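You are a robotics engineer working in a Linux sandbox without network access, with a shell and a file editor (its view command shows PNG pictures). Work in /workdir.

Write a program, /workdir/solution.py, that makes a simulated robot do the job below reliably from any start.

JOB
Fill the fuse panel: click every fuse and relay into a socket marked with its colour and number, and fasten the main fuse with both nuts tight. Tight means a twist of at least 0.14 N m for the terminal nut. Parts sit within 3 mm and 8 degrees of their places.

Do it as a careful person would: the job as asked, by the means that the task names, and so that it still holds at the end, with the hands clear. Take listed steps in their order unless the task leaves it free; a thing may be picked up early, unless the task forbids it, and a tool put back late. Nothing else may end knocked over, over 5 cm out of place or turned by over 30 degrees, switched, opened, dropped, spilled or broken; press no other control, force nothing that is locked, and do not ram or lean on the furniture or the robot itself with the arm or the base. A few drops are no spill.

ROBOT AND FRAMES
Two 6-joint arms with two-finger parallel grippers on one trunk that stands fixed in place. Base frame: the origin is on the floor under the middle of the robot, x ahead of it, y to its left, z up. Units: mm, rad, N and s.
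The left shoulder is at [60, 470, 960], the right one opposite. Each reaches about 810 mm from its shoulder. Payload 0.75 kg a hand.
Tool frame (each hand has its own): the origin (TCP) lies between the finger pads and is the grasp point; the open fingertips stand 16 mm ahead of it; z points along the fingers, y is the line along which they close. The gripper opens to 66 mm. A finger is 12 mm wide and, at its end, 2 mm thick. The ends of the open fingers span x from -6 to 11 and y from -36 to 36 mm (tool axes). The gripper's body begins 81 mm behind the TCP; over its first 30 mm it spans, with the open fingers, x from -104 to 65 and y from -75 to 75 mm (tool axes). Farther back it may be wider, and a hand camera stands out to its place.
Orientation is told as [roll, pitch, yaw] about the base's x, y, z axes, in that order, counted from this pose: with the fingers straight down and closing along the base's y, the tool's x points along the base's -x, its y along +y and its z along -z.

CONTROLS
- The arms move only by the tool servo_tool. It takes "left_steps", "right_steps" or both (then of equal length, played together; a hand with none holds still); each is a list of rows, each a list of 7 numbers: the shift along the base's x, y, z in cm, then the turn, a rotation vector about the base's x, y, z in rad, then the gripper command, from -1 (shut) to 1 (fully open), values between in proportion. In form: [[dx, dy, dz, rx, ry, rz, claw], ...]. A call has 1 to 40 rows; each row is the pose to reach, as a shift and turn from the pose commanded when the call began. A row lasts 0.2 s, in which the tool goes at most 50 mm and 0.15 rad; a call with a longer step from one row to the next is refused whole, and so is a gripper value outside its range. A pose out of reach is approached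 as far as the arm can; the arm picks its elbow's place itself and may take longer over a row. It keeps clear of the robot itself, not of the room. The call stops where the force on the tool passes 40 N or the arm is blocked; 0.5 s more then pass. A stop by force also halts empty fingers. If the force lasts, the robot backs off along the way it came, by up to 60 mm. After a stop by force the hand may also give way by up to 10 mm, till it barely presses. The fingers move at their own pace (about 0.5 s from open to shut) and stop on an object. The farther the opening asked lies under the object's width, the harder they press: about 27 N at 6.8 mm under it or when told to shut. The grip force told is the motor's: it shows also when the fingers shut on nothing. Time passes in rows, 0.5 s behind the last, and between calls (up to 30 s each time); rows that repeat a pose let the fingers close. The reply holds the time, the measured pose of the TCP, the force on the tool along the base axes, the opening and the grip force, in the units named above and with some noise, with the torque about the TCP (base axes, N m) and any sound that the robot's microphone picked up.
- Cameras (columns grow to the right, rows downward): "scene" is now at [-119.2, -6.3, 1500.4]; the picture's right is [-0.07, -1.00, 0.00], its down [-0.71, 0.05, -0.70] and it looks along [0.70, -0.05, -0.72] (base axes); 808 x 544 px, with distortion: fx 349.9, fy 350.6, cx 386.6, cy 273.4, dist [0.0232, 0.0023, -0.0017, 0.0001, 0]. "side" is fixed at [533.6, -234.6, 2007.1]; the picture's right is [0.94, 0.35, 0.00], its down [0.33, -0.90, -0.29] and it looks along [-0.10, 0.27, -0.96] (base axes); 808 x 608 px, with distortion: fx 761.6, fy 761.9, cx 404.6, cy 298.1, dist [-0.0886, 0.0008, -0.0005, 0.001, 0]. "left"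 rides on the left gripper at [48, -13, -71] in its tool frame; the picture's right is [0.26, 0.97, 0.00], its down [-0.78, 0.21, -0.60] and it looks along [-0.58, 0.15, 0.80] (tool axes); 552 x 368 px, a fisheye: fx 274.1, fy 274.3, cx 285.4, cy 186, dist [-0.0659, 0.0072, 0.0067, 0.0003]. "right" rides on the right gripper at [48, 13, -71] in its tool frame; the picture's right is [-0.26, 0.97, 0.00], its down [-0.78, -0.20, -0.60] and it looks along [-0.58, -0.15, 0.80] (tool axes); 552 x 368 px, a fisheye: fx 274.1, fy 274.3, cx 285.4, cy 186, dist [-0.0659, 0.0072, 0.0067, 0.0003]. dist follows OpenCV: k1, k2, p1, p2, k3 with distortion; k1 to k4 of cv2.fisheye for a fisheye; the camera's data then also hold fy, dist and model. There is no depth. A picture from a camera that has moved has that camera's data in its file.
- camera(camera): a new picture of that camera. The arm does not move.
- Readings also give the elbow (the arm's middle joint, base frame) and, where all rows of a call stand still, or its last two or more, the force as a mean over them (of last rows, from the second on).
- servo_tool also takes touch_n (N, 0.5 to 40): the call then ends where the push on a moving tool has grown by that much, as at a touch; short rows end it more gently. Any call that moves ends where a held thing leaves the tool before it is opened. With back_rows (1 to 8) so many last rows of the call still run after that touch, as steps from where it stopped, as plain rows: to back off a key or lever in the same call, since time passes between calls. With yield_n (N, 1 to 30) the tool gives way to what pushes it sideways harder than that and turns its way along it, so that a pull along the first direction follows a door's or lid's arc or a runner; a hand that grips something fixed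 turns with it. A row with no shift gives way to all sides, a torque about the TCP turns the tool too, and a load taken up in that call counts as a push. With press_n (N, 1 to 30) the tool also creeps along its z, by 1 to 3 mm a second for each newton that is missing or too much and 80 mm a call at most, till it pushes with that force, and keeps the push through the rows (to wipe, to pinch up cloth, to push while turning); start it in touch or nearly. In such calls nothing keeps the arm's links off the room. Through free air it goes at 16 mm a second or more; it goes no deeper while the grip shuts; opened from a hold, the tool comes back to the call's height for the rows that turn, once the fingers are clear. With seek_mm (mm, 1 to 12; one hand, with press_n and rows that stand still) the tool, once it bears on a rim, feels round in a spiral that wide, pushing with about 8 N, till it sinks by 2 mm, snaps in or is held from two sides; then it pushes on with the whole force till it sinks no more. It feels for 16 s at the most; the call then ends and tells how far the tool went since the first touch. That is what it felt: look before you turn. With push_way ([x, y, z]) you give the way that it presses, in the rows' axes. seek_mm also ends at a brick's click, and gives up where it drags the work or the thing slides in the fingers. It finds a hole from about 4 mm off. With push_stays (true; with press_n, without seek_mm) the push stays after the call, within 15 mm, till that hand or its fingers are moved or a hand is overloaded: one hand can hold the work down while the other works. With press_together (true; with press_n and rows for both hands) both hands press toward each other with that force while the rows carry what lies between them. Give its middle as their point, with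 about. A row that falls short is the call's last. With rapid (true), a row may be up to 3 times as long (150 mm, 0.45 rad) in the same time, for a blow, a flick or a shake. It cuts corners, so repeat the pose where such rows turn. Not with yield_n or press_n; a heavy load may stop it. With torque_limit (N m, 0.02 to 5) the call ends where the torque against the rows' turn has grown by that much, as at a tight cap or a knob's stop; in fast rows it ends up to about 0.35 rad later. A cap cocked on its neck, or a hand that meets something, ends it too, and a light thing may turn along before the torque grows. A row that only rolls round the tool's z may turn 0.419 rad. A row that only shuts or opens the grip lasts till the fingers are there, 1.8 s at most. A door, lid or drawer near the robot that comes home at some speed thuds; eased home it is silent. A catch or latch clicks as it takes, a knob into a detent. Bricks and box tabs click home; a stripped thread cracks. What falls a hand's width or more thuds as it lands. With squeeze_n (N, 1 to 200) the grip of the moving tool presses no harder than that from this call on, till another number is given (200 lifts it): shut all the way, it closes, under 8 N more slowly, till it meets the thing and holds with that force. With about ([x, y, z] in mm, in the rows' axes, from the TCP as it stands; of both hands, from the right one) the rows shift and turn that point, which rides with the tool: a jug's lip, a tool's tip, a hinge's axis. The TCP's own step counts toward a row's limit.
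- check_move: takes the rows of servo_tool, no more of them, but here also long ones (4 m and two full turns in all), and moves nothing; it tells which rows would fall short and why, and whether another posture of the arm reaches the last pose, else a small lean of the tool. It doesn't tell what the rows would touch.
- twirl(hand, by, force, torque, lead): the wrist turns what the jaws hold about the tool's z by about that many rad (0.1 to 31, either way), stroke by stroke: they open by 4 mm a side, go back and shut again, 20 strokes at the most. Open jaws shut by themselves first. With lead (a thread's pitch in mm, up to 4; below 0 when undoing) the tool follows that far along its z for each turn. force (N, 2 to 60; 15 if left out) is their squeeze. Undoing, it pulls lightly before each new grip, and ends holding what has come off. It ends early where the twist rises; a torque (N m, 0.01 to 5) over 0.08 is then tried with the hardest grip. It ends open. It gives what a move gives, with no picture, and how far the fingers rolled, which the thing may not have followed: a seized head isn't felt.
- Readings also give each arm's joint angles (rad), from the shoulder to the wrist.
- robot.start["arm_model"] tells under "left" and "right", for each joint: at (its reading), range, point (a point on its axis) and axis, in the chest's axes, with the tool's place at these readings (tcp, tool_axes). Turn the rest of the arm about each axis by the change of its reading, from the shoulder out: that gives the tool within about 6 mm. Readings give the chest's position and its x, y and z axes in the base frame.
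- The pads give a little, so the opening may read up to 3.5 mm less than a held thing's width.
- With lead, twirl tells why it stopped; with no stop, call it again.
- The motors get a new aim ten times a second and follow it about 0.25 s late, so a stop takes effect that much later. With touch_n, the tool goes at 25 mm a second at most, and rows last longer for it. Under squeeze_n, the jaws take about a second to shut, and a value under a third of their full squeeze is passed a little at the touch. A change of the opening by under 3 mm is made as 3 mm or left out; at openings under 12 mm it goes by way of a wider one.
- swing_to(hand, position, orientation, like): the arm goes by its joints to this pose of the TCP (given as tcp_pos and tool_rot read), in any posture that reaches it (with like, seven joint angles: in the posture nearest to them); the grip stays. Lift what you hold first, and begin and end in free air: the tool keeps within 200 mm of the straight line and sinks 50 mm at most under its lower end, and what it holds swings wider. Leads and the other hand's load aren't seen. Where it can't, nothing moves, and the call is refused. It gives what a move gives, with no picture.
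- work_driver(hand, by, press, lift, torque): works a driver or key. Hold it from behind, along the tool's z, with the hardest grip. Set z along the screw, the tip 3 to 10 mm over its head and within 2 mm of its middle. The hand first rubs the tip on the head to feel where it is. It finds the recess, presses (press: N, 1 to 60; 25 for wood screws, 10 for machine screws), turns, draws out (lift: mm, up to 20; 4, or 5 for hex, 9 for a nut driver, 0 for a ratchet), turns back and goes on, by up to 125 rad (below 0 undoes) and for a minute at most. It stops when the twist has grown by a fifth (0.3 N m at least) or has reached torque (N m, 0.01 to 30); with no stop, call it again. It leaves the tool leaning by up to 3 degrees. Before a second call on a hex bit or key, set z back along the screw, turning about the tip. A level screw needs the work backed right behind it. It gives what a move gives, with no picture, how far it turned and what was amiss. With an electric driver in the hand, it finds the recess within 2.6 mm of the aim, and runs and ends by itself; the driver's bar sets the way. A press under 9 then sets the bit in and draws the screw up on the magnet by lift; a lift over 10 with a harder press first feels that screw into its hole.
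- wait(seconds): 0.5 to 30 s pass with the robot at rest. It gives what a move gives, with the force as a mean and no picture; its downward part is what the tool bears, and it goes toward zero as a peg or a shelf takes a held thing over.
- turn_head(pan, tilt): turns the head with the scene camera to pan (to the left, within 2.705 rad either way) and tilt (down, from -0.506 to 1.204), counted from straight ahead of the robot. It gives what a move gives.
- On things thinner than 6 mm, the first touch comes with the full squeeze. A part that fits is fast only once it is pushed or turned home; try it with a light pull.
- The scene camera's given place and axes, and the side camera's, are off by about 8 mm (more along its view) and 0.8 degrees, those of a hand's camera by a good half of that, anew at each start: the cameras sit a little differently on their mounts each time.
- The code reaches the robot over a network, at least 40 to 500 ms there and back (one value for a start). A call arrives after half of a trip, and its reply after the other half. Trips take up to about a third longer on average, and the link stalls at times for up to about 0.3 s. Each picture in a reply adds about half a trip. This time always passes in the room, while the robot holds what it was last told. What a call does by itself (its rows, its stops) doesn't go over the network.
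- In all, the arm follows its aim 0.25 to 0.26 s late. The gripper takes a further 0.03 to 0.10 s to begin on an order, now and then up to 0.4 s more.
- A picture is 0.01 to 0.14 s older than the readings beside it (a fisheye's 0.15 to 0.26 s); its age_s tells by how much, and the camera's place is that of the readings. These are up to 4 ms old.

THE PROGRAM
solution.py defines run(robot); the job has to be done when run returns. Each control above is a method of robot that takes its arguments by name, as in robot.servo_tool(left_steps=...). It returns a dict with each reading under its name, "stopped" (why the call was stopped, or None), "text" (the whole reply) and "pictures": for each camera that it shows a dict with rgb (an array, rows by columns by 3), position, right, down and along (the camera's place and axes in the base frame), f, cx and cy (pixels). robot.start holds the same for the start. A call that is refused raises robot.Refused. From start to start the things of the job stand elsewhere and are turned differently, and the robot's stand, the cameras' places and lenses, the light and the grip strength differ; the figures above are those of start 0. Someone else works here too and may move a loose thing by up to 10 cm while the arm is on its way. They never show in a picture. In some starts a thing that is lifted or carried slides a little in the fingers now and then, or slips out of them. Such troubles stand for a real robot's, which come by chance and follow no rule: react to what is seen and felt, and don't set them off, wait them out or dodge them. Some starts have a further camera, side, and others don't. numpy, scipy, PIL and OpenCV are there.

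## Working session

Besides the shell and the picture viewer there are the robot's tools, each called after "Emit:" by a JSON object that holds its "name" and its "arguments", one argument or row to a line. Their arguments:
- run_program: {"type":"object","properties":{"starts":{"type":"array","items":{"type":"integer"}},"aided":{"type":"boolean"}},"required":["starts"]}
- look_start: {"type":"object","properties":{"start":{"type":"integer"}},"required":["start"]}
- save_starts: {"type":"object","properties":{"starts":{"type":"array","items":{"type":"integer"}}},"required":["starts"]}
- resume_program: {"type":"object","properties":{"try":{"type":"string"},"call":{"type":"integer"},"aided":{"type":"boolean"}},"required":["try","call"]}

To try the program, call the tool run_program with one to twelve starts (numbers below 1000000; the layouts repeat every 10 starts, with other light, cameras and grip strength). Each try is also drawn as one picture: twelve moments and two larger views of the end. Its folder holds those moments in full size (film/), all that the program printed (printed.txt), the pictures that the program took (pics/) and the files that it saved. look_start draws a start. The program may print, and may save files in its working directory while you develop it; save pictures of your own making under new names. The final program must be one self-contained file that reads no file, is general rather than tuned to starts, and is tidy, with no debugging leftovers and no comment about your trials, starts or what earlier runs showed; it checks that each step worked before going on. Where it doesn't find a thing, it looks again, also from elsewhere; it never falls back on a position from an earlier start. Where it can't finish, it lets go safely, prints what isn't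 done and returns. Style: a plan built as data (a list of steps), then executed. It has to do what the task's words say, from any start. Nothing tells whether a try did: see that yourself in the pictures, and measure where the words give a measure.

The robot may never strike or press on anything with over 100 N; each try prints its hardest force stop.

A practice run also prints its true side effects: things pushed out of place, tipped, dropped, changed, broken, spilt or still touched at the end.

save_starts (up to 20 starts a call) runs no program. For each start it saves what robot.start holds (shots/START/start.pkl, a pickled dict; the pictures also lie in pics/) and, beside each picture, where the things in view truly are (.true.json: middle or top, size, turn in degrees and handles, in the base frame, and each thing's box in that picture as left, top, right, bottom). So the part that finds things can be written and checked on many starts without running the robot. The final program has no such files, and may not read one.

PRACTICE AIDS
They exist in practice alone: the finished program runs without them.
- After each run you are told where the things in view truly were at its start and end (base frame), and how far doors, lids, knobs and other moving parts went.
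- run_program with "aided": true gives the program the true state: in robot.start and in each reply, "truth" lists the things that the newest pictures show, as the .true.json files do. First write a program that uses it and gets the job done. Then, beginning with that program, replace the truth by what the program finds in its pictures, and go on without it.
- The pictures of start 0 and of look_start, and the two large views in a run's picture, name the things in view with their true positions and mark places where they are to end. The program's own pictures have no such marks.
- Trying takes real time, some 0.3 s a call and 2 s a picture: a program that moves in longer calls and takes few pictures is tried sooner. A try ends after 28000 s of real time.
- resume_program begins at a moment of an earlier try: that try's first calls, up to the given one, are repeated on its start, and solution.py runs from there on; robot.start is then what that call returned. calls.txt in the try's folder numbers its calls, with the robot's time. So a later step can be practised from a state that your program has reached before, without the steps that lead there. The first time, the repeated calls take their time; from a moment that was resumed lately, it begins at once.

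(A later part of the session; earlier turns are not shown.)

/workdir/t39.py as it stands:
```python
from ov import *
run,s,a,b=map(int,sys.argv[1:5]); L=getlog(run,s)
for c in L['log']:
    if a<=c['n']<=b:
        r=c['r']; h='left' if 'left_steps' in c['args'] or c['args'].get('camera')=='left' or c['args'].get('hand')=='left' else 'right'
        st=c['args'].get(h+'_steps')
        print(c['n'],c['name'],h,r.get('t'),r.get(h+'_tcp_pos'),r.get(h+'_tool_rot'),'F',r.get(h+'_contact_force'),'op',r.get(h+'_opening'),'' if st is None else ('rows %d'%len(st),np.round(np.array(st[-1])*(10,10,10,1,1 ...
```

```bash
cd /workdir && cat src/k_job.py; cat x_dev.py; cat k.py; cat e.sh
```

```text
# ----------------------------------------------------------------------------------------------
# The job: looking.
# ----------------------------------------------------------------------------------------------

class Eyes:
    """Keeps the picture of the bench up to date."""

    def __init__(self, robot):
        self.robot = robot
        self.arms = [Arm(robot, "left"), Arm(robot, "right")]
        self.room = Room()
        self.panel_guess = None             # the panel's pose as the scene camera has it
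        self.busy = None                    # the arm that is over the bench
        self.views = []                     # the pictures of the latest search

    def withdraw(self, arm):
        travel(arm, self.room, inv(arm.base) @ arm.rest, None if arm.load else FULL_OPENING)

    def use(self, arm):
        """Sends the other arm back to its resting place."""
        if self.busy not in (None, arm):
            self.withdraw(self.busy)
        self.busy = arm

    def spot_panel(self):
        for pan, tilt in ((None, None), (0.15, 0.85), (-0.3, 0.85), (0.5, 0.85)):
            if pan is not None:
                self.robot.turn_head(pan=pan, tilt=tilt)
            score, T = find_panel(View(self.robot.camera(camera="scene")["pictures"]["scene"]))
            if score > 0.45:
                return T
        raise Trouble("the panel is not to be seen")

    def find_panel(self):
        for arm in self.arms:
            arm.anchor()
            arm.learn(arm.follow(arm.arc(arm.q, arm.joints_for(arm.rest)), 38, FULL_OPENING))
        self.panel_guess = self.spot_panel()
        for arm in self.arms:
            arm.base = self.panel_guess

    def follow_panel(self, M):
        """Moves the world with the panel, whose pose has become M; what stands beside the panel stays behind."""
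        B = pose(rz(heading(M[:3, 0])), M[:3, 3] * (1, 1, 0))
        self.panel_guess = self.panel_guess @ B
        for arm in self.arms:
            arm.base = arm.base @ B
        for view in self.views:
            view.T = view.T @ B
        self.room.area, *self.room.holders = (solid.at(inv(B)) for solid in [self.room.area, *self.room.holders])
        for part in self.room.parts:
            if part.T is not None and self.room.height(part.middle) < -1:
                part.T = inv(B) @ part.T

    def recheck_panel(self, arm):
        """Looks at the panel from above; if it is not where it was, finds it again from afar."""
        for afar in (False, True):
            if afar:
                self.withdraw(arm)
                self.follow_panel(inv(self.panel_guess) @ self.spot_panel())
            travel(arm, self.room, vantage(arm, self.room, (0, 0, 0), 170)[0])
            if self.look(arm).placed:
                return
        raise Trouble("the panel is not to be made out")

    def approach(self, arm, T, opening):
        """Goes to a pose over the panel, and makes sure that the panel is where it is thought to be."""
        self.use(arm)
        for _ in range(2):
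            travel(arm, self.room, T, opening)
            if self.look(arm).placed:
                return
            self.recheck_panel(arm)
        raise Trouble("the panel is not to be made out from close by")

    def calibrate(self, side):
        """Looks at the panel in postures as unlike each other as can be, till the arm knows where its hand is."""
        arm = self.arms[side == "right"]
        self.use(arm)
        views = []
        while len(arm.sightings) < 9 and len(views) < 16:
            count = len(arm.sightings)
            target = np.array([25 * np.cos(2.4 * len(views)), 20 * arm.sign + 45 * np.sin(2.4 * len(views)), 0])
            T, cost = vantages(arm, self.room, target, 160 if count < 4 else 135)
            q = arm.joints_for(T) * (6, 4, 3, 1.5, 1.5, 0.5)
            if views:
                known = np.array([view.q for view in views]) * (6, 4, 3, 1.5, 1.5, 0.5)
                cost = 0.35 * cost - norm(q[:, None] - known, axis=2).min(1)
            travel(arm, self.room, T[cost.argmin()], (FULL_OPENING, 16.0)[len(views) % 2])
            views.append(arm.look())
            near, turn = (14, 0.04) if count == 0 else (5, 0.025) if count < 4 else (2, 0.01)
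            fit = fit_panel(arm, views[-1], [near] * 3 + [turn] * 3, wide=True)
            if fit.support > 0.5 and fit.good > 80:
                record_sighting(arm, views[-1], fit)
                arm.calibrate(self.panel_guess)
        if len(arm.sightings) < 6:
            raise Trouble(f"the {side} camera does not make out the panel")
        fit_fingers(arm, views)
        arm.calibrate(self.panel_guess)
        for view in views:
            arm.locate(view)
        arm.neutral = panel_grey(views)
        for view in views:
            view.neutral = arm.neutral
        self.views += views

    def read_labels(self):
        """Reads what belongs in each socket; that is also the list of the parts to look for."""
        self.room.labels, self.views = read_labels(self.views), []
        self.room.parts = [Part(kind, colour) for (kind, _, _), colour in zip(SOCKETS, self.room.labels)]
        self.room.parts += [Part("main", "black"), Part("nut", "brass"), Part("nut", "brass")]

    def look(self, arm):
        """Takes a picture and sets it, and the hand's pose, right by the panel if that shows."""
        view = arm.look()
        if arm.load:
            arm.load.T = view.tool @ arm.load.H
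        solids = self.room.solids()[2:]
        fit = fit_panel(arm, view, [1.5] * 3 + [0.006] * 3, solids)
        if fit.seen > 35 and fit.support < 0.6:
            wide = fit_panel(arm, view, [6] * 3 + [0.03] * 3, solids, wide=True)
            fit = wide if wide.good > 1.3 * fit.good else fit
        view.placed = fit.good > 30 and fit.support > (0.55 if fit.good > 60 else 0.85)
        view.misplaced = fit.seen > 150 and fit.support < 0.35
        if view.placed:
            tool = twist(untwist(view.tool @ inv(fit.X)))
            arm.place(view.q, tool)
            if self.room.unseen and fit.good > 60 and len(arm.sightings) < 30:
                record_sighting(arm, view, fit)
                arm.calibrate(self.panel_guess)
            elif fit.good > 60 and norm((inv(arm.local) @ tool - tool)[:2, 3]) > (3 if fit.good > 150 else 6):
                self.follow_panel(inv(arm.local))
            arm.place(view.q, tool)
            arm.locate(view)
        return view

    def scan(self, arm, P, times=2, distance=190.0):
        """Takes pictures till each of these points of the bench has shown in `times` of them, or cannot."""
        eyes, counts = [], np.zeros(len(P))
        while (counts < times).any():
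            wanting = P[counts < times]
            nearest = wanting[np.argmin(arm.sign * wanting[:, 1] + 0.3 * np.abs(wanting[:, 0]))]
            T, _ = vantage(arm, self.room, wanting[norm(wanting - nearest, axis=1) < 130].mean(0), distance, eyes)
            gained = np.zeros(len(P), bool)
            if T is not None:
                self.use(arm)
                travel(arm, self.room, T, FULL_OPENING)
                self.views.append(self.look(arm))
                eyes.append(self.views[-1].eye)
                gained = shows(self.views[-1], P, self.room.supports()[1:])
            counts += gained
            counts[~gained & (norm(P - nearest, axis=1) < 45)] += 1

    def survey(self, middle=(0, 0), radius=np.inf, distance=190.0):
        """Looks over the bench round a place, each arm on its side."""
        P = apply(self.room.area.T, ground(np.arange(-160, 161, 20), np.arange(-400, 401, 20), 0)).reshape(-1, 3)
        P[:, 2] = self.room.height(P) + 9
        P = P[norm(P[:, :2] - middle[:2], axis=1) < radius]
        self.views, split = [], 0 if radius > 200 else -1000 * np.sign(middle[1] + 40)
        for arm in sorted(self.arms, key=lambda arm: arm is not self.busy):
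            self.scan(arm, P[arm.sign * (P[:, 1] - split) > 0], 2, distance)

    def find_parts(self):
        for distance in (190, 150):
            self.survey(distance=distance)
            self.take_stock([part for part in self.room.parts if part.T is None], LIKELY)
            if len(self.room.holders) == 2 and all(part.T is not None for part in self.room.parts):
                break
        self.room.unseen = 0.0

    def check_holders(self):
        """Finds the holders or sets their places right; what stands on a holder goes with it."""
        room = self.room
        for sign in (1, -1):
            old = next((holder for holder in room.holders if holder.T[1, 3] * sign > 0), None)
            new, fit = fit_holder(old, self.views, [room.panel]) if old else (None, None)
            if old is None or (fit.seen > 300 and fit.support < 0.28):
                new = find_holder(self.views, sign, room)
            elif fit.good < 100:
                new = None
            if new and old:
                M = min((new.T @ pose(rz(turn)) @ inv(old.T) for turn in (0, np.pi)), key=lambda M: -M[0, 0])
                for part in self.loose():
                    if part.T is not None and old.distance(part.middle * (1, 1, 0) + BENCH * EZ) < 1:
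                        part.T = M @ part.T
            if new:
                room.holders = [holder for holder in room.holders if holder is not old] + [new]

    def loose(self):
        return [part for part in self.room.parts if part.home is None and part.H is None]

    def take_stock(self, wanted, least):
        """Brings the places of things up to date. A wanted part must show; another is kept unless it shows elsewhere."""
        self.check_holders()
        unsure = {}
        for part in sorted(self.loose(), key=lambda part: list(SOLIDS).index(part.kind)):
            views = [] if part.T is None else self.views_of(part)
            if part.T is None or ((views or part in wanted) and not self.track(part, views)):
                unsure[part], part.T = part.T, None
        for part in unsure:
            detect(part, self.views, self.room, SURE, thorough=False)
        for part, T in unsure.items():
            if part.T is None and part in wanted:
                detect(part, self.views, self.room, least)
        for part, T in unsure.items():
            if part.T is None and part not in wanted and T is not None:
                part.T = T if self.room.vacant((T @ SOLIDS[part.kind][0].T)[:3, 3], part) else None

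    def views_of(self, part):
        """The three nearest pictures in which most of the part shows."""
        P, solids = apply(part.T, part.points(6)), self.room.solids(part)
        clear = [view for view in self.views if shows(view, P[P[:, 2] > part.middle[2]], solids).mean() > 0.7]
        return sorted(clear, key=lambda view: norm(view.eye - part.middle))[:3]

    def track(self, part, views, scale=1.0, least=0.55):
        """Refines the pose of a part that rests; False if the pictures do not bear it out."""
        doubt = np.multiply(LEVEL_DOUBT, (scale, scale, 1.3, 1, 1, scale))
        if not part.level:
            doubt[2:5] = 2 * scale, 0.05 * scale, 0.05 * scale
        T, fit = fit_part(part.kind, part.T, views, self.room.solids(part), shift(part.middle), doubt)
        if fit.good > least * (fit.seen + 5):
            part.T = T
        return part.T is T

    def find(self, part, near):
        """Looks for a part that may not be where it was thought to be, farther and farther round that place."""
        for radius, distance, least in ((45, 130, 0.82), (130, 170, 0.82), (np.inf, 190, 0.82), (np.inf, 150, LIKELY)):
            self.survey(near, radius, distance)
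            self.take_stock([part], least)
            if part.T is not None:
                return
        raise Trouble(f"the {part.name} is not to be found")


# ---- dev only: logging, checkpoints
import pickle, time as _time, traceback, io, os
np.set_printoptions(suppress=True,linewidth=220)
M6=np.array([1,1,1,1e3,1e3,1e3]); _G=globals()
class Rec:
    def __init__(s,robot,n=0): s.robot=robot; s.start=robot.start; s.n=n; s.log=[]; s.t=0; s.Refused=robot.Refused
    def __getattr__(s,name):
        f=getattr(s.robot,name)
        def call(**k):
            r=f(**k); s.n+=1; s.t=r.get('t',s.t)
            s.log.append(dict(n=s.n,name=name,args=k,r={a:b for a,b in r.items() if a not in('pictures','truth','text')}))
            if r.get('heard'): ev('HEARD',r['heard'])
            if r.get('stopped') and 'press_n' not in k: ev('STOP',r['stopped'])
            return r
        return call
class DEV: robot=None; f=None; V=[]; last=None; depth=0; done=[]; stats={}
def ev(*a):
    DEV.f.write(f'{DEV.robot.n} {DEV.robot.t:.0f} '+' '.join(str(x) for x in a)+'\n'); DEV.f.flush(); DEV.stats[a[0]]=DEV.stats.get(a[0],0)+1
def r1(x,n=1): return ','.join(f'{v:.{n}f}' for v in np.ravel(x))
def r6(T): x=untwist(T); return r1(x[:3])+' '+r1(np.degrees(x[3:]))
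def tdesc(T): return 'lean%.0f%s az%.0f'%(np.degrees(np.arccos(np.clip(-T[2,2],-1,1))),'h' if T[2,0]>0 else 'l',np.degrees(heading(-T[:3,2])))
class Pk(pickle.Pickler):
    def persistent_id(s,o):
        if isinstance(o,type) and _G.get(o.__name__) is o and o.__name__!='Rotation': return 'c:'+o.__name__
        if isinstance(o,Rec): return 'robot'
class Up(pickle.Unpickler):
    def persistent_load(s,p): return DEV.robot if p=='robot' else _G[p[2:]]
def checkpoint(job):
    views,job.views=job.views,[]
    for a in job.arms: a.reply={k:v for k,v in a.reply.items() if k not in('pictures','truth')}
    with open(f'c{DEV.robot.n}.pkl','wb') as f: Pk(f).dump((job,DEV.done,DEV.robot.n))
    job.views=views
def wrapm(cls,name,pre=None,post=None):
    f=getattr(cls,name) if cls else _G[name]
    def g(*a,**k):
        x=pre(*a,**k) if pre else None
        r=f(*a,**k)
        if post: post(r,x,*a,**k)
        return r
    if cls: setattr(cls,name,g)
    else: _G[name]=g
def _look(v,x,arm):
    v.n,v.h,v.fits=DEV.robot.n,arm.side,[]; DEV.V.append(v.__dict__ and {'n':v.n}); v.meta=DEV.V[-1]; v.meta.update(h=v.h,q=v.q,opening=v.opening,neutral=v.neutral,fits=v.fits,T=v.T,tool=v.tool,mount=arm.mount)
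wrapm(Arm,'look',post=_look)
def _pf(r,x,arm,v,*a,**k):
    if not hasattr(v,'pf') or r.good>1.3*v.pf[0]: v.pf=(r.good,r.seen,untwist(r.X))
wrapm(None,'fit_panel',post=_pf)
def _look2(v,x,job,arm): v.meta.update(T=v.T,tool=v.tool,pf=v.pf,placed=v.placed,parts=[(p.kind,p.colour,p.T) for p in job.room.parts if p.T is not None]); DEV.view=v
wrapm(Eyes,'look',post=_look2)
def _fit(r,x,kind,T,views,*a,**k):
    DEV.last=r
    if len(views)==1 and hasattr(views[0],'fits'): views[0].fits.append((kind,r[0],r[1].good,r[1].seen))
wrapm(None,'fit_part',post=_fit)
def pfs(v): return 'panel %d/%d %s'%(v.pf[0],v.pf[1],r1(v.pf[2][:3])) if v.pf[1]>30 else ''
wrapm(Eyes,'track',pre=lambda j,p,*a:p.T,post=lambda r,T,j,p,vs,*a:(len(vs)==1 or not r) and ev('track' if r else 'TRACKFAIL',p.name,f'{DEV.last[1].good}/{DEV.last[1].seen}',r1((DEV.last[0]-T)[:3,3]),r1(np.degrees(rotvec(DEV.last[0]@inv(T)))),pfs(vs[-1])))
wrapm(None,'fit_held',post=lambda r,x,*a:setattr(DEV,'held',r[1]))
wrapm(Hands,'gauge',pre=lambda j,p,*a:p.H,post=lambda v,H,j,p,*a:ev('gauge',p.name,'%d/%d'%(DEV.held.good,DEV.held.seen),'d%.1f'%DEV.held.X[2,3],'n%d'%len(v.fits),r6(shift(-FINGERTIP)@p.H@inv(H)@shift(FINGERTIP)),'op',p.arm.opening,pfs(v)))
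wrapm(Hands,'pick',pre=lambda j,p,l:ev('pick',p.name,l.arm.side,l.width,r1(p.middle,0),tdesc(l.source@l.G),'sl%.0f'%l.arm.slack(l.source@l.G),'->',r1(l.target[:3,3],0),tdesc(l.target@l.G),'last' if l.last else ''))
wrapm(Hands,'put_down',pre=lambda j,p,T,*a:ev('put',p.name,r1(T[:3,3],0),tdesc(T@inv(p.H))))
wrapm(Hands,'hover',post=lambda r,x,j,p,T,*h:r or ev('HOVERFAIL',p.name,'sl%.0f'%p.arm.slack(T@inv(p.H))))
wrapm(Hands,'set_aside',pre=lambda j,p:ev('ASIDE',p.name))
wrapm(Job,'lift_off',pre=lambda j,p,*a:ev('LIFTOFF',p.name))
wrapm(Hands,'release',pre=lambda j,p:ev('release',p.name,r6(p.arm.tool@p.H)))
wrapm(Hands,'drag',pre=lambda j,p,d:ev('DRAG',p.name,r1(p.middle,0)),post=lambda r,x,j,p,d:ev('dragged',r1(p.middle,0)))
wrapm(None,'plan_drag',post=lambda r,x,room,a,p:ev('dragplan',round(r[0],1),*(() if r[1] is None else (tdesc(r[1]),r1(r[2],0),'sl%.0f'%a.slack(r[1])))))
wrapm(None,'plan_strokes',post=lambda r,x,*a:ev('strokes',r[0].side,tdesc(r[1]),len(r[2]),r[3]))
wrapm(Hands,'back_off',pre=lambda j:ev('BACKOFF','op',j.busy.opening))
wrapm(Eyes,'find',pre=lambda j,p,n:ev('FIND',p.name,r1(n,0)),post=lambda r,x,j,p,n:ev('found',r1(p.middle,0),r1(p.T[2,:3],2),p.level))
wrapm(Eyes,'follow_panel',pre=lambda j,M:ev('rebase',r6(M)))
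wrapm(Eyes,'recheck_panel',pre=lambda j,a:ev('RECHECK'))
wrapm(None,'measure',post=lambda r,x,*a:DEV.m.append(r[0]))
wrapm(None,'detect',pre=lambda *a,**k:setattr(DEV,'m',[]),post=lambda r,x,p,*a,**k:ev('detect' if r else 'undetected',p.name,r1(sorted(DEV.m)[::-1][:3],2),*((r1(p.middle,0),r1(p.T[2,:3],2)) if r else ())))
wrapm(Eyes,'take_stock',post=lambda r,x,j,*a:ev('stock',len(j.views),[r1(h.T[:2,3],0) for h in j.room.holders],[p.name for p in j.room.parts if p.T is None]))
wrapm(Job,'press',pre=lambda j,p,g,*a,**k:r6(shift(-g[:3,3])@p.arm.tool@p.H@pose(g[:3,:3].T)),post=lambda r,x,j,p,g,*a,**k:ev('press',p.name,tdesc(p.arm.tool),x,'=>',r6(shift(-g[:3,3])@p.arm.tool@p.H@pose(g[:3,:3].T)),'CLICK' if p.arm.clicked else '','' if len(a)>1 and a[1] else 'plain','F',r1(DEV.robot.log[-2]['r'][p.arm.side+'_contact_force'],0),(DEV.robot.log[-2]['r']['stopped'] or '').split(': ',1)[-1].replace('it sank and bears again, or is held from two sides; the commanded pose is now the measured one','sank')[:70]))
def _grip(a,o):
    if o>0 and a.claw==-1 and a.load is None and hasattr(DEV,'view') and DEV.view.fits and DEV.view.fits[-1][0]=='nut': ev('stroke','z%.1f'%DEV.view.fits[-1][1][2,3],'%d/%d'%DEV.view.fits[-1][2:],'tw%.2f'%(np.dot(a.reply[a.side+'_moment'],a.read[:3,2])/a.read[2,2]),'op',a.opening,r1(apply(a.tool,FINGERTIP)),'F',r1(a.reply[a.side+'_contact_force'],0))
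wrapm(Arm,'grip',pre=_grip,post=lambda r,x,a,o:o==0 and a.load is None and not(DEV.view.fits and DEV.view.fits[-1][0]=='nut' and DEV.view.fits[-1][1][2,3]>3) and ev('grip','op',a.opening,'F',a.reply[a.side+'_grip_force'],r1(apply(a.tool,FINGERTIP))))
def _probe(r,x,job,stud):
    nut=job.nut_on(stud); arm,G,az,opening=DEV.strokes
    tools=lambda A,l=0:[shift(*STUDS[stud],nut.T[2,3]+l)@pose(rz(a))@G for a in A]
    if not PROBE: return
    travel(arm,job.room,tools(az,15)[0],opening); job.look(arm); arm.glide(tools(az)[0],5); play=arm.play
    for lim,closed in PROBE:
        if closed: arm.grip(0)
        arm.play=lambda c,o=None,**k:play(c,o,torque_limit=lim)
        try: arm.follow([arm.joints_for(T) for T in tools(az)],26)
        except Trouble: pass
        del arm.play
        rr=[c['r'] for c in DEV.robot.log if 'torque_limit' in c['args']][-1]
        ev('probe',lim,closed,rr['stopped'],r1(rr[arm.side+'_moment'],2),'tw%.2f'%(np.dot(rr[arm.side+'_moment'],arm.read[:3,2])/arm.read[2,2]),'az%.2f'%wrap(heading(-arm.tool[:3,2])-az[0]))
        arm.grip(opening); now=az[0]+wrap(heading(-arm.tool[:3,2])-az[0]); arm.follow([arm.joints_for(T) for T in tools([a for a in az[::-1] if a>now-.05] or az[:1])],26)
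    arm.glide(above(arm.tool,25),8)
PROBE=[]
wrapm(None,'plan_strokes',post=lambda r,x,*a:setattr(DEV,'strokes',r))
_fasten=Job.fasten
def _f2(job,stud):
    _fasten(job,stud); _probe(0,0,job,stud)
PLAN=[(v,[(t,_f2 if f is _fasten else f,*a) for t,f,*a in st]) for v,st in PLAN]
def _tr(s,*a): Exception.__init__(s,*a); ev('TROUBLE',*a)
Trouble.__init__=_tr
_attempt,_run,_Job=attempt,run,Job
def attempt(job,step):
    if step[0] in DEV.done: return None
    if STOP_AT and STOP_AT in step[0] or DEV.robot.t>T_MAX: raise SystemExit
    checkpoint(job); ev('STEP',step[0]); r=_attempt(job,step)
    if r is None: DEV.done.append(step[0])
    else: ev('FAILED',step[0],r)
    return r
RESUME={}; STOP_AT=None; T_MAX=7000
def run(robot):
    DEV.robot=Rec(robot); DEV.f=open('ev.txt','w'); t=_time.time(); global Job
    key=RESUME.get('path')
    if key:
        job,DEV.done,DEV.robot.n=Up(open(key,'rb')).load(); Job=lambda r:job
    try: _run(DEV.robot)
    except SystemExit: pass
    except Exception: ev('CRASH',traceback.format_exc()); print(traceback.format_exc()[-700:])
    finally:
        pickle.dump(dict(V=DEV.V,log=DEV.robot.log),open('log.pkl','wb'))
        import resource; print(resource.getrusage(0).ru_maxrss//1024,'MB',len(DEV.done),'steps',round(DEV.robot.t),'s',round(_time.time()-t),'real',{k:v for k,v in DEV.stats.items() if k.isupper() and k not in('STEP','HEARD') or k in('press','rebase')})
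T_MAX=4200
#!/bin/bash
# e.sh run start from to [grep -v pattern]
awk -v a=$3 -v b=$4 '$1>=a && $1<=b' /workdir/runs/$(printf %03d $1)_start$2/ev.txt | grep -Ev "${5:-^zzz}" | sed 's/ cartridge/ cart/; s/stopped in row [0-9]* ([a-z]* hand)//' | cut -c1-${6:-190}
```

```bash
cd /workdir && cat src/h_look.py
```

```text
# ----------------------------------------------------------------------------------------------
# Finding and measuring things in the hand cameras' pictures.
# ----------------------------------------------------------------------------------------------

# Ranges of hue (degrees), saturation and brightness, with the panel's grey taken as neutral and of brightness 1.
ANY = (-999, 999)
COLOURS = {
    "red": ((-8, 14), (0.42, 9), (0.6, 99)), "orange": ((18, 38), (0.61, 9), (1.1, 99)),
    "yellow": ((46, 70), (0.47, 9), (1.0, 99)), "green": ((95, 165), (0.22, 9), (0.6, 99)),
    "blue": ((195, 240), (0.28, 9), (0.7, 99)), "pink": ((-60, -4), (0.15, 0.56), (0.9, 99)),
    "white": (ANY, (-1, 0.2), (1.7, 99)), "black": (ANY, (-1, 0.28), (-1, 1.25)),
    "brass": ((35, 48), (0.6, 9), (0.7, 99)), "copper": ((14, 27), (0.55, 9), (0.6, 2.4)),
    "metal": (ANY, (-1, 0.27), (0.7, 99)), "ink": (ANY, (-1, 0.35), (-1, 99)),
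}
BLEACHED = {"orange": ((18, 44), (0.46, 9), (1.7, 99)), "yellow": ((47, 75), (0.22, 9), (1.7, 99)),
            "pink": ((-60, 2), (0.06, 0.56), (1.7, 99)), "green": ((85, 165), (0.14, 9), (1.5, 99))}
# Hue and saturation of the labels that bear a light number, and of those that bear a dark one.
LIGHT_INK = {"green": (130, 0.34), "blue": (215, 0.39), "red": (5, 0.49), "black": (0, 0)}
DARK_INK = {"yellow": (53, 0.53), "orange": (31, 0.53), "pink": (335, 0.23), "white": (0, 0)}
LEVEL_DOUBT, LEANING_DOUBT = (2.5, 2.5, 0.8, 0.005, 0.005, 0.07), (2.5, 2.5, 3.0, 0.12, 0.12, 0.08)
HELD_DOUBT, SLID_DOUBT = (2, 0.2, 3, 0.006, 0.008, 0.008), (3, 0.4, 3, 0.02, 0.12, 0.03)
SURE, LIKELY = 0.92, 0.75                   # merits of a pose
NUT_DOUBT = (0.7, 0.7, 1.2, 0.02, 0.02, 0.001)
TRIM = {"blade": "metal", "relay": "metal", "main": "copper"}


def seen_values(views, images, P, solids=()):
    """For each picture, the values of an image made from it at these points; NaN where a point does not show."""
    values = np.array([sample(image, view.pixels(P)) for view, image in zip(views, images)])
    values[~np.array([shows(view, P, solids) for view in views])] = np.nan
    return values


def panel_grey(views):
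    """A grey as bright as the panel's top, with the tint that the light gives to the main fuse's white label."""
    images = [view.rgb for view in views]
    panel = seen_values(views, images, ground((-28, 22, 78), range(-20, 111, 10), 0))
    label = seen_values(views, images, ground(np.linspace(-3.5, 3.5, 8), np.linspace(-20, 20, 40), 0) + (*LABELS[-1][:2], 0))
    white = label[label.max(-1) < 240].mean(0) * (0.99, 1, 1.04)
    return np.float32(white / white.mean() * np.nanmedian(panel.mean(-1)))


def likeness(view, colour):
    """How well each pixel has this colour, from 0 to 1. A bright patch that stands out may be bleached by glare."""
    if colour not in view.likeness:
        rgb = cv2.GaussianBlur(view.rgb, (0, 0), 0.7) / view.neutral
        hsv = cv2.cvtColor(rgb, cv2.COLOR_RGB2HSV)
        hsv[..., 0] = (hsv[..., 0] + 70) % 360 - 70
        hsv[..., 1] *= np.minimum(hsv[..., 2] / 0.75, 1)

        def within(ranges):
            low, high = np.array(ranges, np.float32).T
            return np.clip(0.5 + (np.minimum(hsv - low, high - hsv) / np.float32([4, 0.06, 0.3])).min(2), 0, 1)
        match = within(COLOURS[colour])
        if colour in BLEACHED:
            tint = 255 * rgb / (rgb.sum(2, keepdims=True) + 0.01)
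            around = cv2.resize(cv2.medianBlur(np.uint8(tint[::3, ::3]), 41), tint.shape[1::-1])
            match = np.maximum(match, np.minimum(within(BLEACHED[colour]), norm(tint - around, axis=2) / 8 - 1))
        view.likeness[colour] = np.uint8(255 * match)
    return view.likeness[colour] / np.float32(255)


def chroma(hue, saturation):
    return saturation * np.exp(1j * np.radians(hue))


def read_labels(views):
    """The colour of each socket's label: by whether its number is light or dark, and by its tint where not clipped."""
    patch = ground(np.linspace(-5.5, 5.5, 16), np.linspace(-9.5, 9.5, 26), 0)
    images, neutrals = [view.rgb for view in views], np.array([view.neutral for view in views])[:, None, None]
    colours = []
    for _, _, label in SOCKETS:
        raw = seen_values(views, images, patch + (*label, 0))
        rgb = raw / neutrals
        tint = chroma(*cv2.cvtColor(rgb[raw.max(-1) < 240].mean(0)[None, None], cv2.COLOR_RGB2HSV)[0, 0, :2])
        grey, margin = rgb.mean(-1), np.abs(patch[..., 1]) > 7.5
        ink = np.nanmedian(grey[:, np.abs(patch[..., 1]) < 5.5].mean(1) / grey[:, margin].mean(1))
        choices = LIGHT_INK if ink > 1 else DARK_INK
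        colours.append(min(choices, key=lambda colour: abs(tint - chroma(*choices[colour]))))
    return colours


def find_holder(views, sign, room):
    """The wooden holder on one side of the panel: a rectangle with clear edges that is redder than the bench."""
    xs, ys = np.arange(-170, 230, 2.0), np.arange(-200, 200, 2.0) + 270 * sign
    P, others = ground(xs, ys, HOLDER_TOP), [room.panel]
    values = seen_values(views, [np.log(cv2.GaussianBlur(view.rgb + 5, (0, 0), 1) / view.neutral) for view in views], P, others)
    values[:, room.area.distance(P) > 25] = np.nan
    if np.isfinite(values).any(0).mean() < 0.15:
        return None
    top = np.take_along_axis(np.sort(values, 0), np.isfinite(values).sum(0)[None] // 2, 0)[0]
    redness = top[..., 0] - top[..., 1]
    bench, wood = np.nanpercentile(redness, (40, 90))
    red = np.nan_to_num(np.clip(4 * (redness - bench) / (wood - bench) - 2, -1, 1), nan=-0.5).astype(np.float32)
    slopes = np.nan_to_num(np.stack(np.gradient(top, axis=(0, 1)), -1))
    groove = np.clip(ndimage.black_tophat(np.nan_to_num(top[..., 0]), 4) / 0.35, 0, 1)
    mean = lambda image, kernel: blurred(image, kernel / kernel.sum())
    best = (0.0, None, None)
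    for size, slots, yaw in [(*holder, yaw) for holder in HOLDERS for yaw in np.radians(range(0, 360 if holder[1] else 180, 2))]:
        Q = (ground(*[np.arange(-62, 63) * 2.0] * 2, 0) @ rz(yaw))[..., :2]
        depth = np.divide(size, 2) - np.abs(Q)
        scores = mean(red, depth.min(2) > 0)
        scores += mean(groove, np.any([(np.abs(Q - slot) < (12, 1.3)).all(2) for slot in slots], 0)) if slots else 0.4
        if scores.max() + 1.5 > best[0]:
            for k in (0, 1):
                side = np.clip(1 - np.abs(depth[..., k]) / 2.5, 0, 1) * (depth[..., 1 - k] > 0)
                scores += mean(np.minimum(norm(slopes @ rz(yaw)[:2, k], axis=2) / 0.15, 1), side)
        i, j = np.unravel_index(scores.argmax(), scores.shape)
        if scores[i, j] > best[0]:
            best = (scores[i, j], size, pose(rz(yaw), P[i, j]))
    score, size, T = best
    if score < 1.6:
        return None
    return fit_holder(Solid((-size[0] / 2, -size[1] / 2, BENCH - HOLDER_TOP), (size[0] / 2, size[1] / 2, 0), T=T), views, others)[0]


def fit_holder(holder, views, others):
    """The holder with the outline of its top laid on the pictures, and the fit."""
    T, edges, sights = holder.T @ shift(0, 0, holder.half[2]), rectangle(0, 0, *2 * holder.half[:2]), []
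    for view in views:
        visible = shows(view, apply(T, edges[:, 0]), others)
        sights.append((view, view.colour(0.8), view.T @ T, edges[visible]))
    fit = align(sights, (2.5, 2.5, 0.01, 1e-4, 1e-4, 0.02), reaches=(7, 5, 3, 2, 2), floor=0.2)
    return holder.at(T @ fit.X @ inv(T)), fit


def fit_part(kind, T, views, solids, frame, sigma):
    """Fits a part's pose to pictures; `sigma` bounds the correction along and about the axes of `frame`."""
    images, F = [view.colour() for view in views], inv(frame) @ T

    def sights(X):
        now, found = frame @ X @ F, []
        for view, image in zip(views, images):
            edges = part_edges(kind, apply(inv(now), view.eye))
            P = apply(now, edges[:, 0])
            edges = edges[in_sight(view.eye, P, solids) & past_fingers(view, P)]
            found += [(view, image, view.T @ frame, moved(F, edges))] if len(edges) else []
        return found

    expected = sights(np.eye(4))
    rough = [align(expected, sigma, X, (3, 2, 1.5), 0.2) for X in (None, search(expected, sigma, cap=1.5, first=1200))]
    fit = max((align(sights(fit.X), sigma, fit.X, (1.5, 1.5), 0.2) for fit in rough), key=lambda fit: fit.good)
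    return frame @ fit.X @ F, fit


def fit_held(part, view, solids, trust):
    """The pose of a part in the fingers. A picture tells little of its distance: that share of a change is taken."""
    ray, T = FINGERTIP - view.mount[:3, 3], view.tool @ part.H
    frame = view.tool @ pose(ry(np.arctan2(ray[0], ray[2])), FINGERTIP)
    found, fit = fit_part(part.kind, T, [view], solids, frame, HELD_DOUBT)
    if fit.support < 0.6:
        turns = [a * EY for a in np.linspace(-0.9, 0.9, 7)] + [a * frame[:3, :3].T @ T[:3, 2] for a in (-0.8, 0.8)]
        slid = max((fit_part(part.kind, frame @ pose(rot(turn)) @ inv(frame) @ T, [view], solids, frame, SLID_DOUBT)
                    for turn in turns), key=lambda found: found[1].good)
        if slid[1].support > fit.support + 0.2 and slid[1].good > fit.good:
            return slid
    across, _, along = fit.X[:3, 3]
    return shift(frame[:3, 2] * along * (min(0.8, trust + 0.15 * abs(across)) - 1)) @ found, fit


def overturned(part, T):
    body = SOLIDS[part.kind][0].T
    return T @ body @ pose(rx(np.pi)) @ inv(body)


def upside_down(part, T, views, solids):
    """Whether a cartridge shows its number on the end that was taken for its foot, or none on the other."""
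    votes = 0
    for view, (end, sign) in itertools.product(views, ((T, 1), (overturned(part, T), -1))):
        P = apply(end, ground(*[np.linspace(-4, 4, 12)] * 2, BODY[part.kind][2]).reshape(-1, 3))
        values = sample(view.grey(), view.pixels(P[in_sight(view.eye, P, solids) & past_fingers(view, P)]))
        if unit(view.eye - P[0]) @ end[:3, 2] > 0.45 and (values < GLARE).sum() > 100:
            spread = np.subtract(*np.nanpercentile(values, (90, 10)))
            votes += sign * (int(spread > 1.0) - int(spread < 0.45))
    return votes < 0


def blobs(views, room, colour, masks, most=14):
    """Places on the bench where this colour shows, the likeliest first."""
    found = []
    for view, known in zip(views, masks):
        patch = ((likeness(view, colour) > 0.5) & known).astype(np.uint8)
        depth = cv2.distanceTransform(cv2.morphologyEx(patch, cv2.MORPH_CLOSE, np.ones((5, 5), np.uint8)), cv2.DIST_L2, 3)
        depth = cv2.GaussianBlur(depth, (0, 0), 1.5)
        for row, column in np.argwhere((depth > 2.2) & (depth == ndimage.maximum_filter(depth, 17))):
            ray = view.ray(column, row)
            P = view.eye + ray * ((np.arange(36, BENCH, -2.0) - view.eye[2]) / min(ray[2], -0.01))[:, None]
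            p = P[np.argmax(P[:, 2] < room.height(P) + 10)]
            radius = depth[row, column] * norm(p - view.eye) / view.f[0]
            if ray[2] < -0.45 and radius < 24 and room.area.distance(p) < 10:
                found.append((*p, min(radius, 6) / max(norm(p - view.eye), 150)))
    found, places = np.array(found).reshape(-1, 4), []
    while len(found) and len(places) < most:
        near = norm(found[:, None, :2] - found[:, :2], axis=2) < 14
        group = near[(near @ found[:, 3]).argmax()]
        places.append(np.average(found[group, :3], 0, found[group, 3]))
        found = found[~group]
    return places


def unexplained(view, room, colour, but=None):
    """Mask of the pixels that neither the fingers, a known part nor a label of this colour account for."""
    solids = room.solids(but)[len(room.supports()) + 1:]
    solids += [Solid((x - a / 2, y - b / 2, 0), (x + a / 2, y + b / 2, 0.1))
               for (x, y, a, b), label in zip(LABELS, room.labels + ["white"]) if colour in (label, "white")]
    if colour == "black":
        solids += [room.panel, room.skirt]
    known = ~view.hidden
    for solid in solids:
        corners = apply(view.T, solid.points(40))
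        if (corners[:, 2] > 10).sum() > 3:
            known &= ~view.cover(corners[corners[:, 2] > 10], 1)
    return known


def disc(radius):
    return (np.hypot(*np.indices([2 * radius + 1] * 2) - radius) <= radius).astype(np.uint8)


def blurred(image, kernel):
    return cv2.filter2D(np.float32(image), -1, kernel, borderType=cv2.BORDER_CONSTANT)


class Outline:
    """Judges poses of a part near a place by how its silhouette covers the pixels that have its colours."""

    def __init__(self, kind, colour, place, views, masks, room):
        self.kind, self.place, self.floor, self.windows = kind, place, float(room.height(place)), []
        around = place + ground(*[np.linspace(-16, 16, 5)] * 2, 3)
        merits = [shows(view, around, room.supports()[1:], 400).mean() * -unit(place - view.eye)[2] / norm(place - view.eye)
                  for view in views]
        self.views = [views[k] for k in np.argsort(merits)[::-1][:4] if merits[k] > 0.25 * max(merits)]
        for view in self.views:
            zoom = norm(place - view.eye) / view.f[0]
            warp = np.c_[np.eye(2) * zoom, 60 - zoom * view.pixels(place)]
            known, body, ink, trim = (cv2.warpAffine(np.float32(image), warp, (120, 120)) for image in (
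                masks[views.index(view)], likeness(view, colour), likeness(view, "ink"),
                likeness(view, TRIM.get(kind, colour))))
            rays = view.ray(*((np.indices((120, 120))[::-1].T - warp[:, 2]) / zoom).T)
            for solid in room.supports()[1:]:
                top = solid.T[2, 3] + solid.half[2]
                if top > self.floor + 1:
                    known *= solid.distance(view.eye + rays * (top - view.eye[2]) / np.minimum(rays[..., 2:], -0.01)) > 0.5
            printed = np.minimum(cv2.morphologyEx(body, cv2.MORPH_CLOSE, disc(9)), 1 if kind == "main" else ink)
            body = cv2.morphologyEx(np.maximum(body, printed), cv2.MORPH_CLOSE, disc(2))
            self.windows.append((view, warp, (2 * body - 1) * known, (2 * trim - 1) * known, known))

    def best(self, R, sunk=0.0):
        """The best score and pose with these axes, for a part that stands so deep in its support."""
        T = shift(0, 0, -sunk) @ resting(self.kind, R, *self.place[:2], self.floor)
        middle = (T @ SOLIDS[self.kind][0].T)[:3, 3]
        middles = self.place * (1, 1, 0) + np.array([ground(*[np.arange(-21, 22, 1.5)] * 2, middle[2] + rise)
                                                     for rise in ((0,) if sunk else (0, -12, -6, 5, 10))])
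        total = np.zeros(middles.shape[:-1] + (2,))
        for view, warp, body, trim, known in self.windows:
            masks = np.zeros((3, 85, 85), np.uint8)
            for mask, solid in zip(masks, SOLIDS[self.kind]):
                P = np.maximum(apply(T, solid.points(99)), (-np.inf, -np.inf, self.floor))
                corners = (view.pixels(P) - view.pixels(middle)) * warp[0, 0] + 42
                cv2.fillConvexPoly(mask, cv2.convexHull((8 * corners).astype(np.int32)), 1, shift=3)
            inner = masks[0] if self.kind in TRIM else masks.max(0)
            ring, rest = cv2.dilate(inner, disc(4)) > inner, masks.max(0) > inner
            kernel = 0.5 * inner / max(inner.sum(), 1) - 0.5 * ring / max(ring.sum(), 1)
            scores = blurred(body, kernel)
            if not sunk and rest.any():
                scores += blurred(trim, 0.2 * rest / max(rest.sum(), 150))
            both = np.dstack([scores, blurred(known, np.abs(kernel))])
            total += np.nan_to_num(sample(both, view.pixels(middles) @ warp[:, :2].T + warp[:, 2]))
        scores = total[..., 0] / (total[..., 1] + 0.3) - 0.03 * (middles[..., 2] != middle[2]) - (middles[..., 2] < BENCH + 3)
        index = np.unravel_index(scores.argmax(), scores.shape)
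        return scores[index], shift(middles[index] - middle) @ T, sunk

    def level(self, faces):
        """The best level pose for each way to rest, best first."""
        ways = [(face, period, 0) for face, period in FACES[self.kind][:faces]]
        if self.kind in SUNK and abs(self.floor - HOLDER_TOP) < 1:
            ways.append((*FACES[self.kind][0], SUNK[self.kind]))
        found = []
        for face, period, sunk in ways:
            best = max((self.best(rz(yaw) @ face, sunk) for yaw in np.radians(range(0, period, 20))), key=first)
            found.append(self.climb(best, [0.12 * EZ, 0.05 * EZ]) if best[0] > 0.3 and period > 1 else best)
        return sorted(found, key=first, reverse=True)

    def tipped(self):
        """The best few poses that are tipped out of a way to rest."""
        found = []
        for face, period in FACES[self.kind]:
            tries = [self.best(rz(yaw) @ rot(tip) @ face) for yaw in np.radians(range(0, period, 30))
                     for tip in 0.35 * np.array([EX, -EX, EY, -EY])]
            found += sorted(tries, key=first, reverse=True)[:2 if found else 7]
        return [self.climb(way, [0.25 * EZ, 0.12 * EZ]) for way in found]

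    def climb(self, best, turns):
        for turn in turns:
            best = max([best] + [self.best(rot(s * turn) @ best[1][:3, :3], best[2]) for s in (-1, 1)], key=first)
        return best


def measure(part, outline, room, way, level):
    """Lays a pose that the silhouette suggests on the edges; returns its merit, the pose and whether it is level."""
    (score, T, sunk), solids, body = way, room.solids(part), SOLIDS[part.kind][0].T
    if level:
        T = shift(0, 0, room.height((T @ body)[:3, 3]) - sunk - apply(T, part.points(99))[:, 2].min()) @ T
    for doubt in [LEVEL_DOUBT] if level else [LEANING_DOUBT] * 2:
        T, fit = fit_part(part.kind, T, outline.views, solids, shift((T @ body)[:3, 3]), doubt)
    middle, gap = (T @ body)[:3, 3], room.gaps(apply(T, part.points(6)), part).min()
    merit = fit.good / (fit.seen + 8) + 0.5 * score - 0.06 * (not level) - 0.03 * max(0, abs(gap + sunk) - 3) * (not sunk)
    merit -= 0.1 * sum(norm(middle - phantom) < 15 for phantom in part.phantoms)
    if part.kind == "cartridge" and upside_down(part, T, outline.views, solids):
        T = overturned(part, T)
    return merit * room.vacant(middle, part), T, level


def detect(part, views, room, least, thorough=True, near=None):
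    """Looks for a part where no other known part is; gives it its pose if it shows with at least this merit."""
    masks, found = [unexplained(view, room, part.colour, part) for view in views], [(0.0, None, True, None)]
    for place in blobs(views, room, "green" if part.kind == "main" else part.colour, masks) if near is None else [near]:
        outline = Outline(part.kind, part.colour, place, views, masks, room)
        ways = outline.level(None if thorough else 1) if outline.views else []
        fits = [measure(part, outline, room, way, True) for way in ways if way[0] > max(0.35, ways[0][0] - 0.12)]
        found += [(*max(fits, key=first), outline)] if fits else []
        if found[-1][0] > SURE + 0.15:
            break
    found.sort(key=first, reverse=True)
    best = found[0][:3]
    for merit, _, _, outline in found[:3]:
        if thorough and best[0] < SURE - 0.05 and merit > 0.42:
            best = max([best] + [measure(part, outline, room, way, False) for way in outline.tipped()], key=first)
    if best[0] > least:
        _, part.T, part.level = best
    return best[0] > least
```

```bash
cd /workdir && ./e.sh 16 35 930 960 'zzz' 170; echo; ./e.sh 16 35 731 930 'track|gauge' 150 | awk '!/stroke / || NR%3==0' | tail -30
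```

```text
932 1842 stroke z6.5 44/76 tw0.23 op 18.6 6.4,-49.5,17.6 F -17,11,1
934 1845 STEP fasten nut 2
934 1845 pick brass nut right 20 76,-178,0 lean33h az-125 sl36 -> 5,-98,13 lean33h az-120 last
937 1854 track brass nut 41/44 -2.1,0.3,-1.3 0.0,0.0,-4.3 panel 49/49 0.3,0.1,-0.3
939 1855 track brass nut 38/44 0.3,0.3,-1.7 0.0,0.0,0.0 panel 40/40 -1.6,0.2,-0.1
942 1859 grip op 18.6 F 27.8 75.7,-177.0,-4.0
944 1861 gauge brass nut 33/39 d-3.2 n1 -0.5,0.1,-1.4 0.0,0.3,-0.0 op 18.6 panel 33/45 -0.8,2.7,-1.6
947 1864 gauge brass nut 34/37 d-1.6 n1 0.1,-0.2,-0.3 -0.0,0.1,0.0 op 18.6 panel 162/162 -2.0,0.7,0.2
950 1884 press brass nut lean36h az-120 0.5,-0.4,7.5 0.2,-0.4,0.1 => 0.3,-0.9,-1.4 2.3,-2.1,1.4   F -2,-2,7 
951 1884 gauge brass nut 33/37 d-1.0 n1 0.4,-0.1,-0.0 -0.0,0.0,0.0 op 18.6 panel 158/158 1.5,-0.9,-0.9
951 1884 release brass nut 5.6,-97.2,10.4 2.9,-1.2,-28.6
951 1884 stroke z11.2 33/37 tw-0.02 op 18.6 6.6,-95.7,19.5 F -5,-3,-2
953 1887 strokes right lean39l az-0 13 31
958 1898 TROUBLE the fingers closed to 0 mm on the nut
958 1898 BACKOFF op 0.0
959 1899 stroke z13.0 59/73 tw-0.04 op 0.0 4.6,-90.8,33.2 F -4,-2,-0

731 1495 STEP fasten nut 1
731 1495 pick brass nut right 20 83,-237,-0 lean42h az-119 sl52 -> 5,-48,13 lean42h az-120 last
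738 1508 TROUBLE the fingers do not get down to the brass nut
738 1508 BACKOFF op 37.6
740 1510 pick brass nut right 20 79,-237,-2 lean42h az177 sl52 -> 5,-48,13 lean42h az-120 last
748 1526 grip op 18.6 F 28.2 81.1,-239.3,-5.1
757 1550 press brass nut lean45h az-121 0.1,-0.6,6.4 -0.1,-0.2,0.2 => 0.3,-2.8,-2.4 1.8,-1.6,-0.9   F -3,-2,0 sank
758 1550 release brass nut 5.6,-47.4,11.5 2.2,-0.9,-30.8
758 1550 stroke z11.7 34/45 tw-0.08 op 18.6 5.9,-47.0,19.4 F -1,0,-2
760 1553 strokes left lean31l az-0 13 31
772 1577 stroke z11.9 44/75 tw-0.02 op 19.0 6.0,-49.4,21.9 F -16,9,-1
787 1601 stroke z12.1 51/76 tw0.06 op 19.0 6.0,-49.2,22.1 F -15,8,-1
802 1626 stroke z10.8 47/76 tw0.06 op 18.6 6.3,-48.5,21.9 F -16,10,0
817 1651 stroke z11.1 48/74 tw-0.01 op 18.6 6.4,-49.3,21.4 F -17,10,1
832 1676 stroke z9.7 55/76 tw0.13 op 18.6 6.2,-49.3,19.9 F -13,7,-2
847 1701 stroke z9.8 49/74 tw0.10 op 18.6 6.0,-48.7,20.4 F -14,8,-0
862 1726 stroke z8.5 49/76 tw0.03 op 18.6 5.9,-49.2,19.4 F -14,9,-1
877 1751 stroke z8.7 46/74 tw0.16 op 18.6 6.4,-48.9,19.5 F -10,6,1
892 1776 stroke z7.2 53/74 tw0.01 op 18.6 6.5,-48.3,18.4 F -18,12,2
907 1801 stroke z7.6 48/74 tw0.05 op 18.6 6.4,-49.2,18.4 F -15,10,-1
922 1826 stroke z6.4 42/76 tw0.35 op 18.6 6.3,-48.8,18.0 F -15,10,0
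```

```bash
cd /workdir && ./e.sh 16 35 953 985 'zzz' 170; python t39.py 16 35 953 959; tail -12 runs/016_start35/ev.txt | cut -c1-160
```

```text
953 1887 strokes right lean39l az-0 13 31
958 1898 TROUBLE the fingers closed to 0 mm on the nut
958 1898 BACKOFF op 0.0
959 1899 stroke z13.0 59/73 tw-0.04 op 0.0 4.6,-90.8,33.2 F -4,-2,-0
961 1901 FAILED fasten nut 2 the fingers closed to 0 mm on the nut
961 1901 STEP fasten nut 2
961 1901 strokes right lean39l az-0 13 31
967 1909 stroke z12.9 55/72 tw-0.04 op 18.2 8.1,-96.4,30.4 F -8,-10,4
972 1918 stroke z12.8 55/78 tw-0.02 op 18.6 5.0,-97.7,22.0 F -6,-6,0
977 1926 stroke z12.2 54/79 tw0.04 op 19.0 7.0,-96.9,22.4 F -5,-7,0
982 1934 stroke z12.5 52/78 tw0.09 op 18.6 5.8,-97.3,22.4 F -6,-7,1
953 servo_tool right 1887.3 [529.6, -30.8, 880.3] [-0.063, 0.597, -2.171] F [0.5, -1.3, -4.6] op 38.4 ('rows 5', array([ 0.91,  1.25, 37.94,  0.01, -0.01, -0.  ,  0.15])) 
954 servo_tool right 1894.6 [537.5, -25.2, 884.4] [0.072, -0.681, 1.571] F [-16.2, -10.4, -0.1] op 31.5 ('rows 31', array([  5.29,   3.84, -15.83,   0.37,   1.69,  -2.03,  -0.06])) 
955 camera right None None None F None op None  
956 servo_tool right 1896.3 [537.8, -23.4, 877.9] [0.066, -0.694, 1.569] F [4.3, 3.3, 0.8] op 31.5 ('rows 5', array([ 0.93, -2.33, -6.1 ,  0.01, -0.  , -0.01, -0.06])) 
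957 camera right None None None F None op None  
958 servo_tool right 1897.8 [535.8, -19.9, 878.1] [0.065, -0.7, 1.569] F [14.5, 9.0, 3.0] op 0.0 ('rows 2', array([ 0.,  0.,  0.,  0.,  0.,  0., -1.])) 
959 swing_to right 1898.6 [535.5, -19.8, 878.4] [0.068, -0.7, 1.567] F [-3.6, -1.5, -0.5] op 0.0  
1082 2097 stroke z8.5 57/78 tw0.05 op 18.6 6.4,-97.3,20.4 F -3,-6,-1
1087 2105 stroke z8.0 55/80 tw-0.01 op 18.6 7.6,-97.1,20.4 F -3,-6,-0
1092 2113 stroke z7.8 52/79 tw-0.04 op 18.6 6.0,-97.7,19.5 F -6,-9,0
1097 2121 stroke z7.3 50/80 tw0.08 op 18.6 6.8,-97.1,19.6 F -1,-4,0
1102 2129 stroke z7.4 58/79 tw-0.00 op 18.6 6.6,-97.2,18.4 F -0,-4,0
1107 2137 stroke z7.4 50/80 tw0.04 op 18.6 7.2,-96.8,19.3 F -4,-6,0
1112 2146 stroke z7.3 59/78 tw0.00 op 18.6 5.9,-97.5,18.2 F -4,-8,-0
1117 2154 stroke z7.0 60/80 tw0.13 op 18.6 5.6,-97.8,17.8 F -6,-8,1
1122 2162 stroke z6.8 56/74 tw0.17 op 18.6 4.5,-98.1,17.6 F -5,-11,0
1127 2170 stroke z6.7 53/80 tw0.21 op 18.6 5.8,-97.5,17.3 F -7,-11,1
1132 2178 stroke z6.6 53/75 tw0.22 op 18.6 5.1,-97.7,18.5 F -8,-12,1
1134 2181 STEP clear the hands away
```

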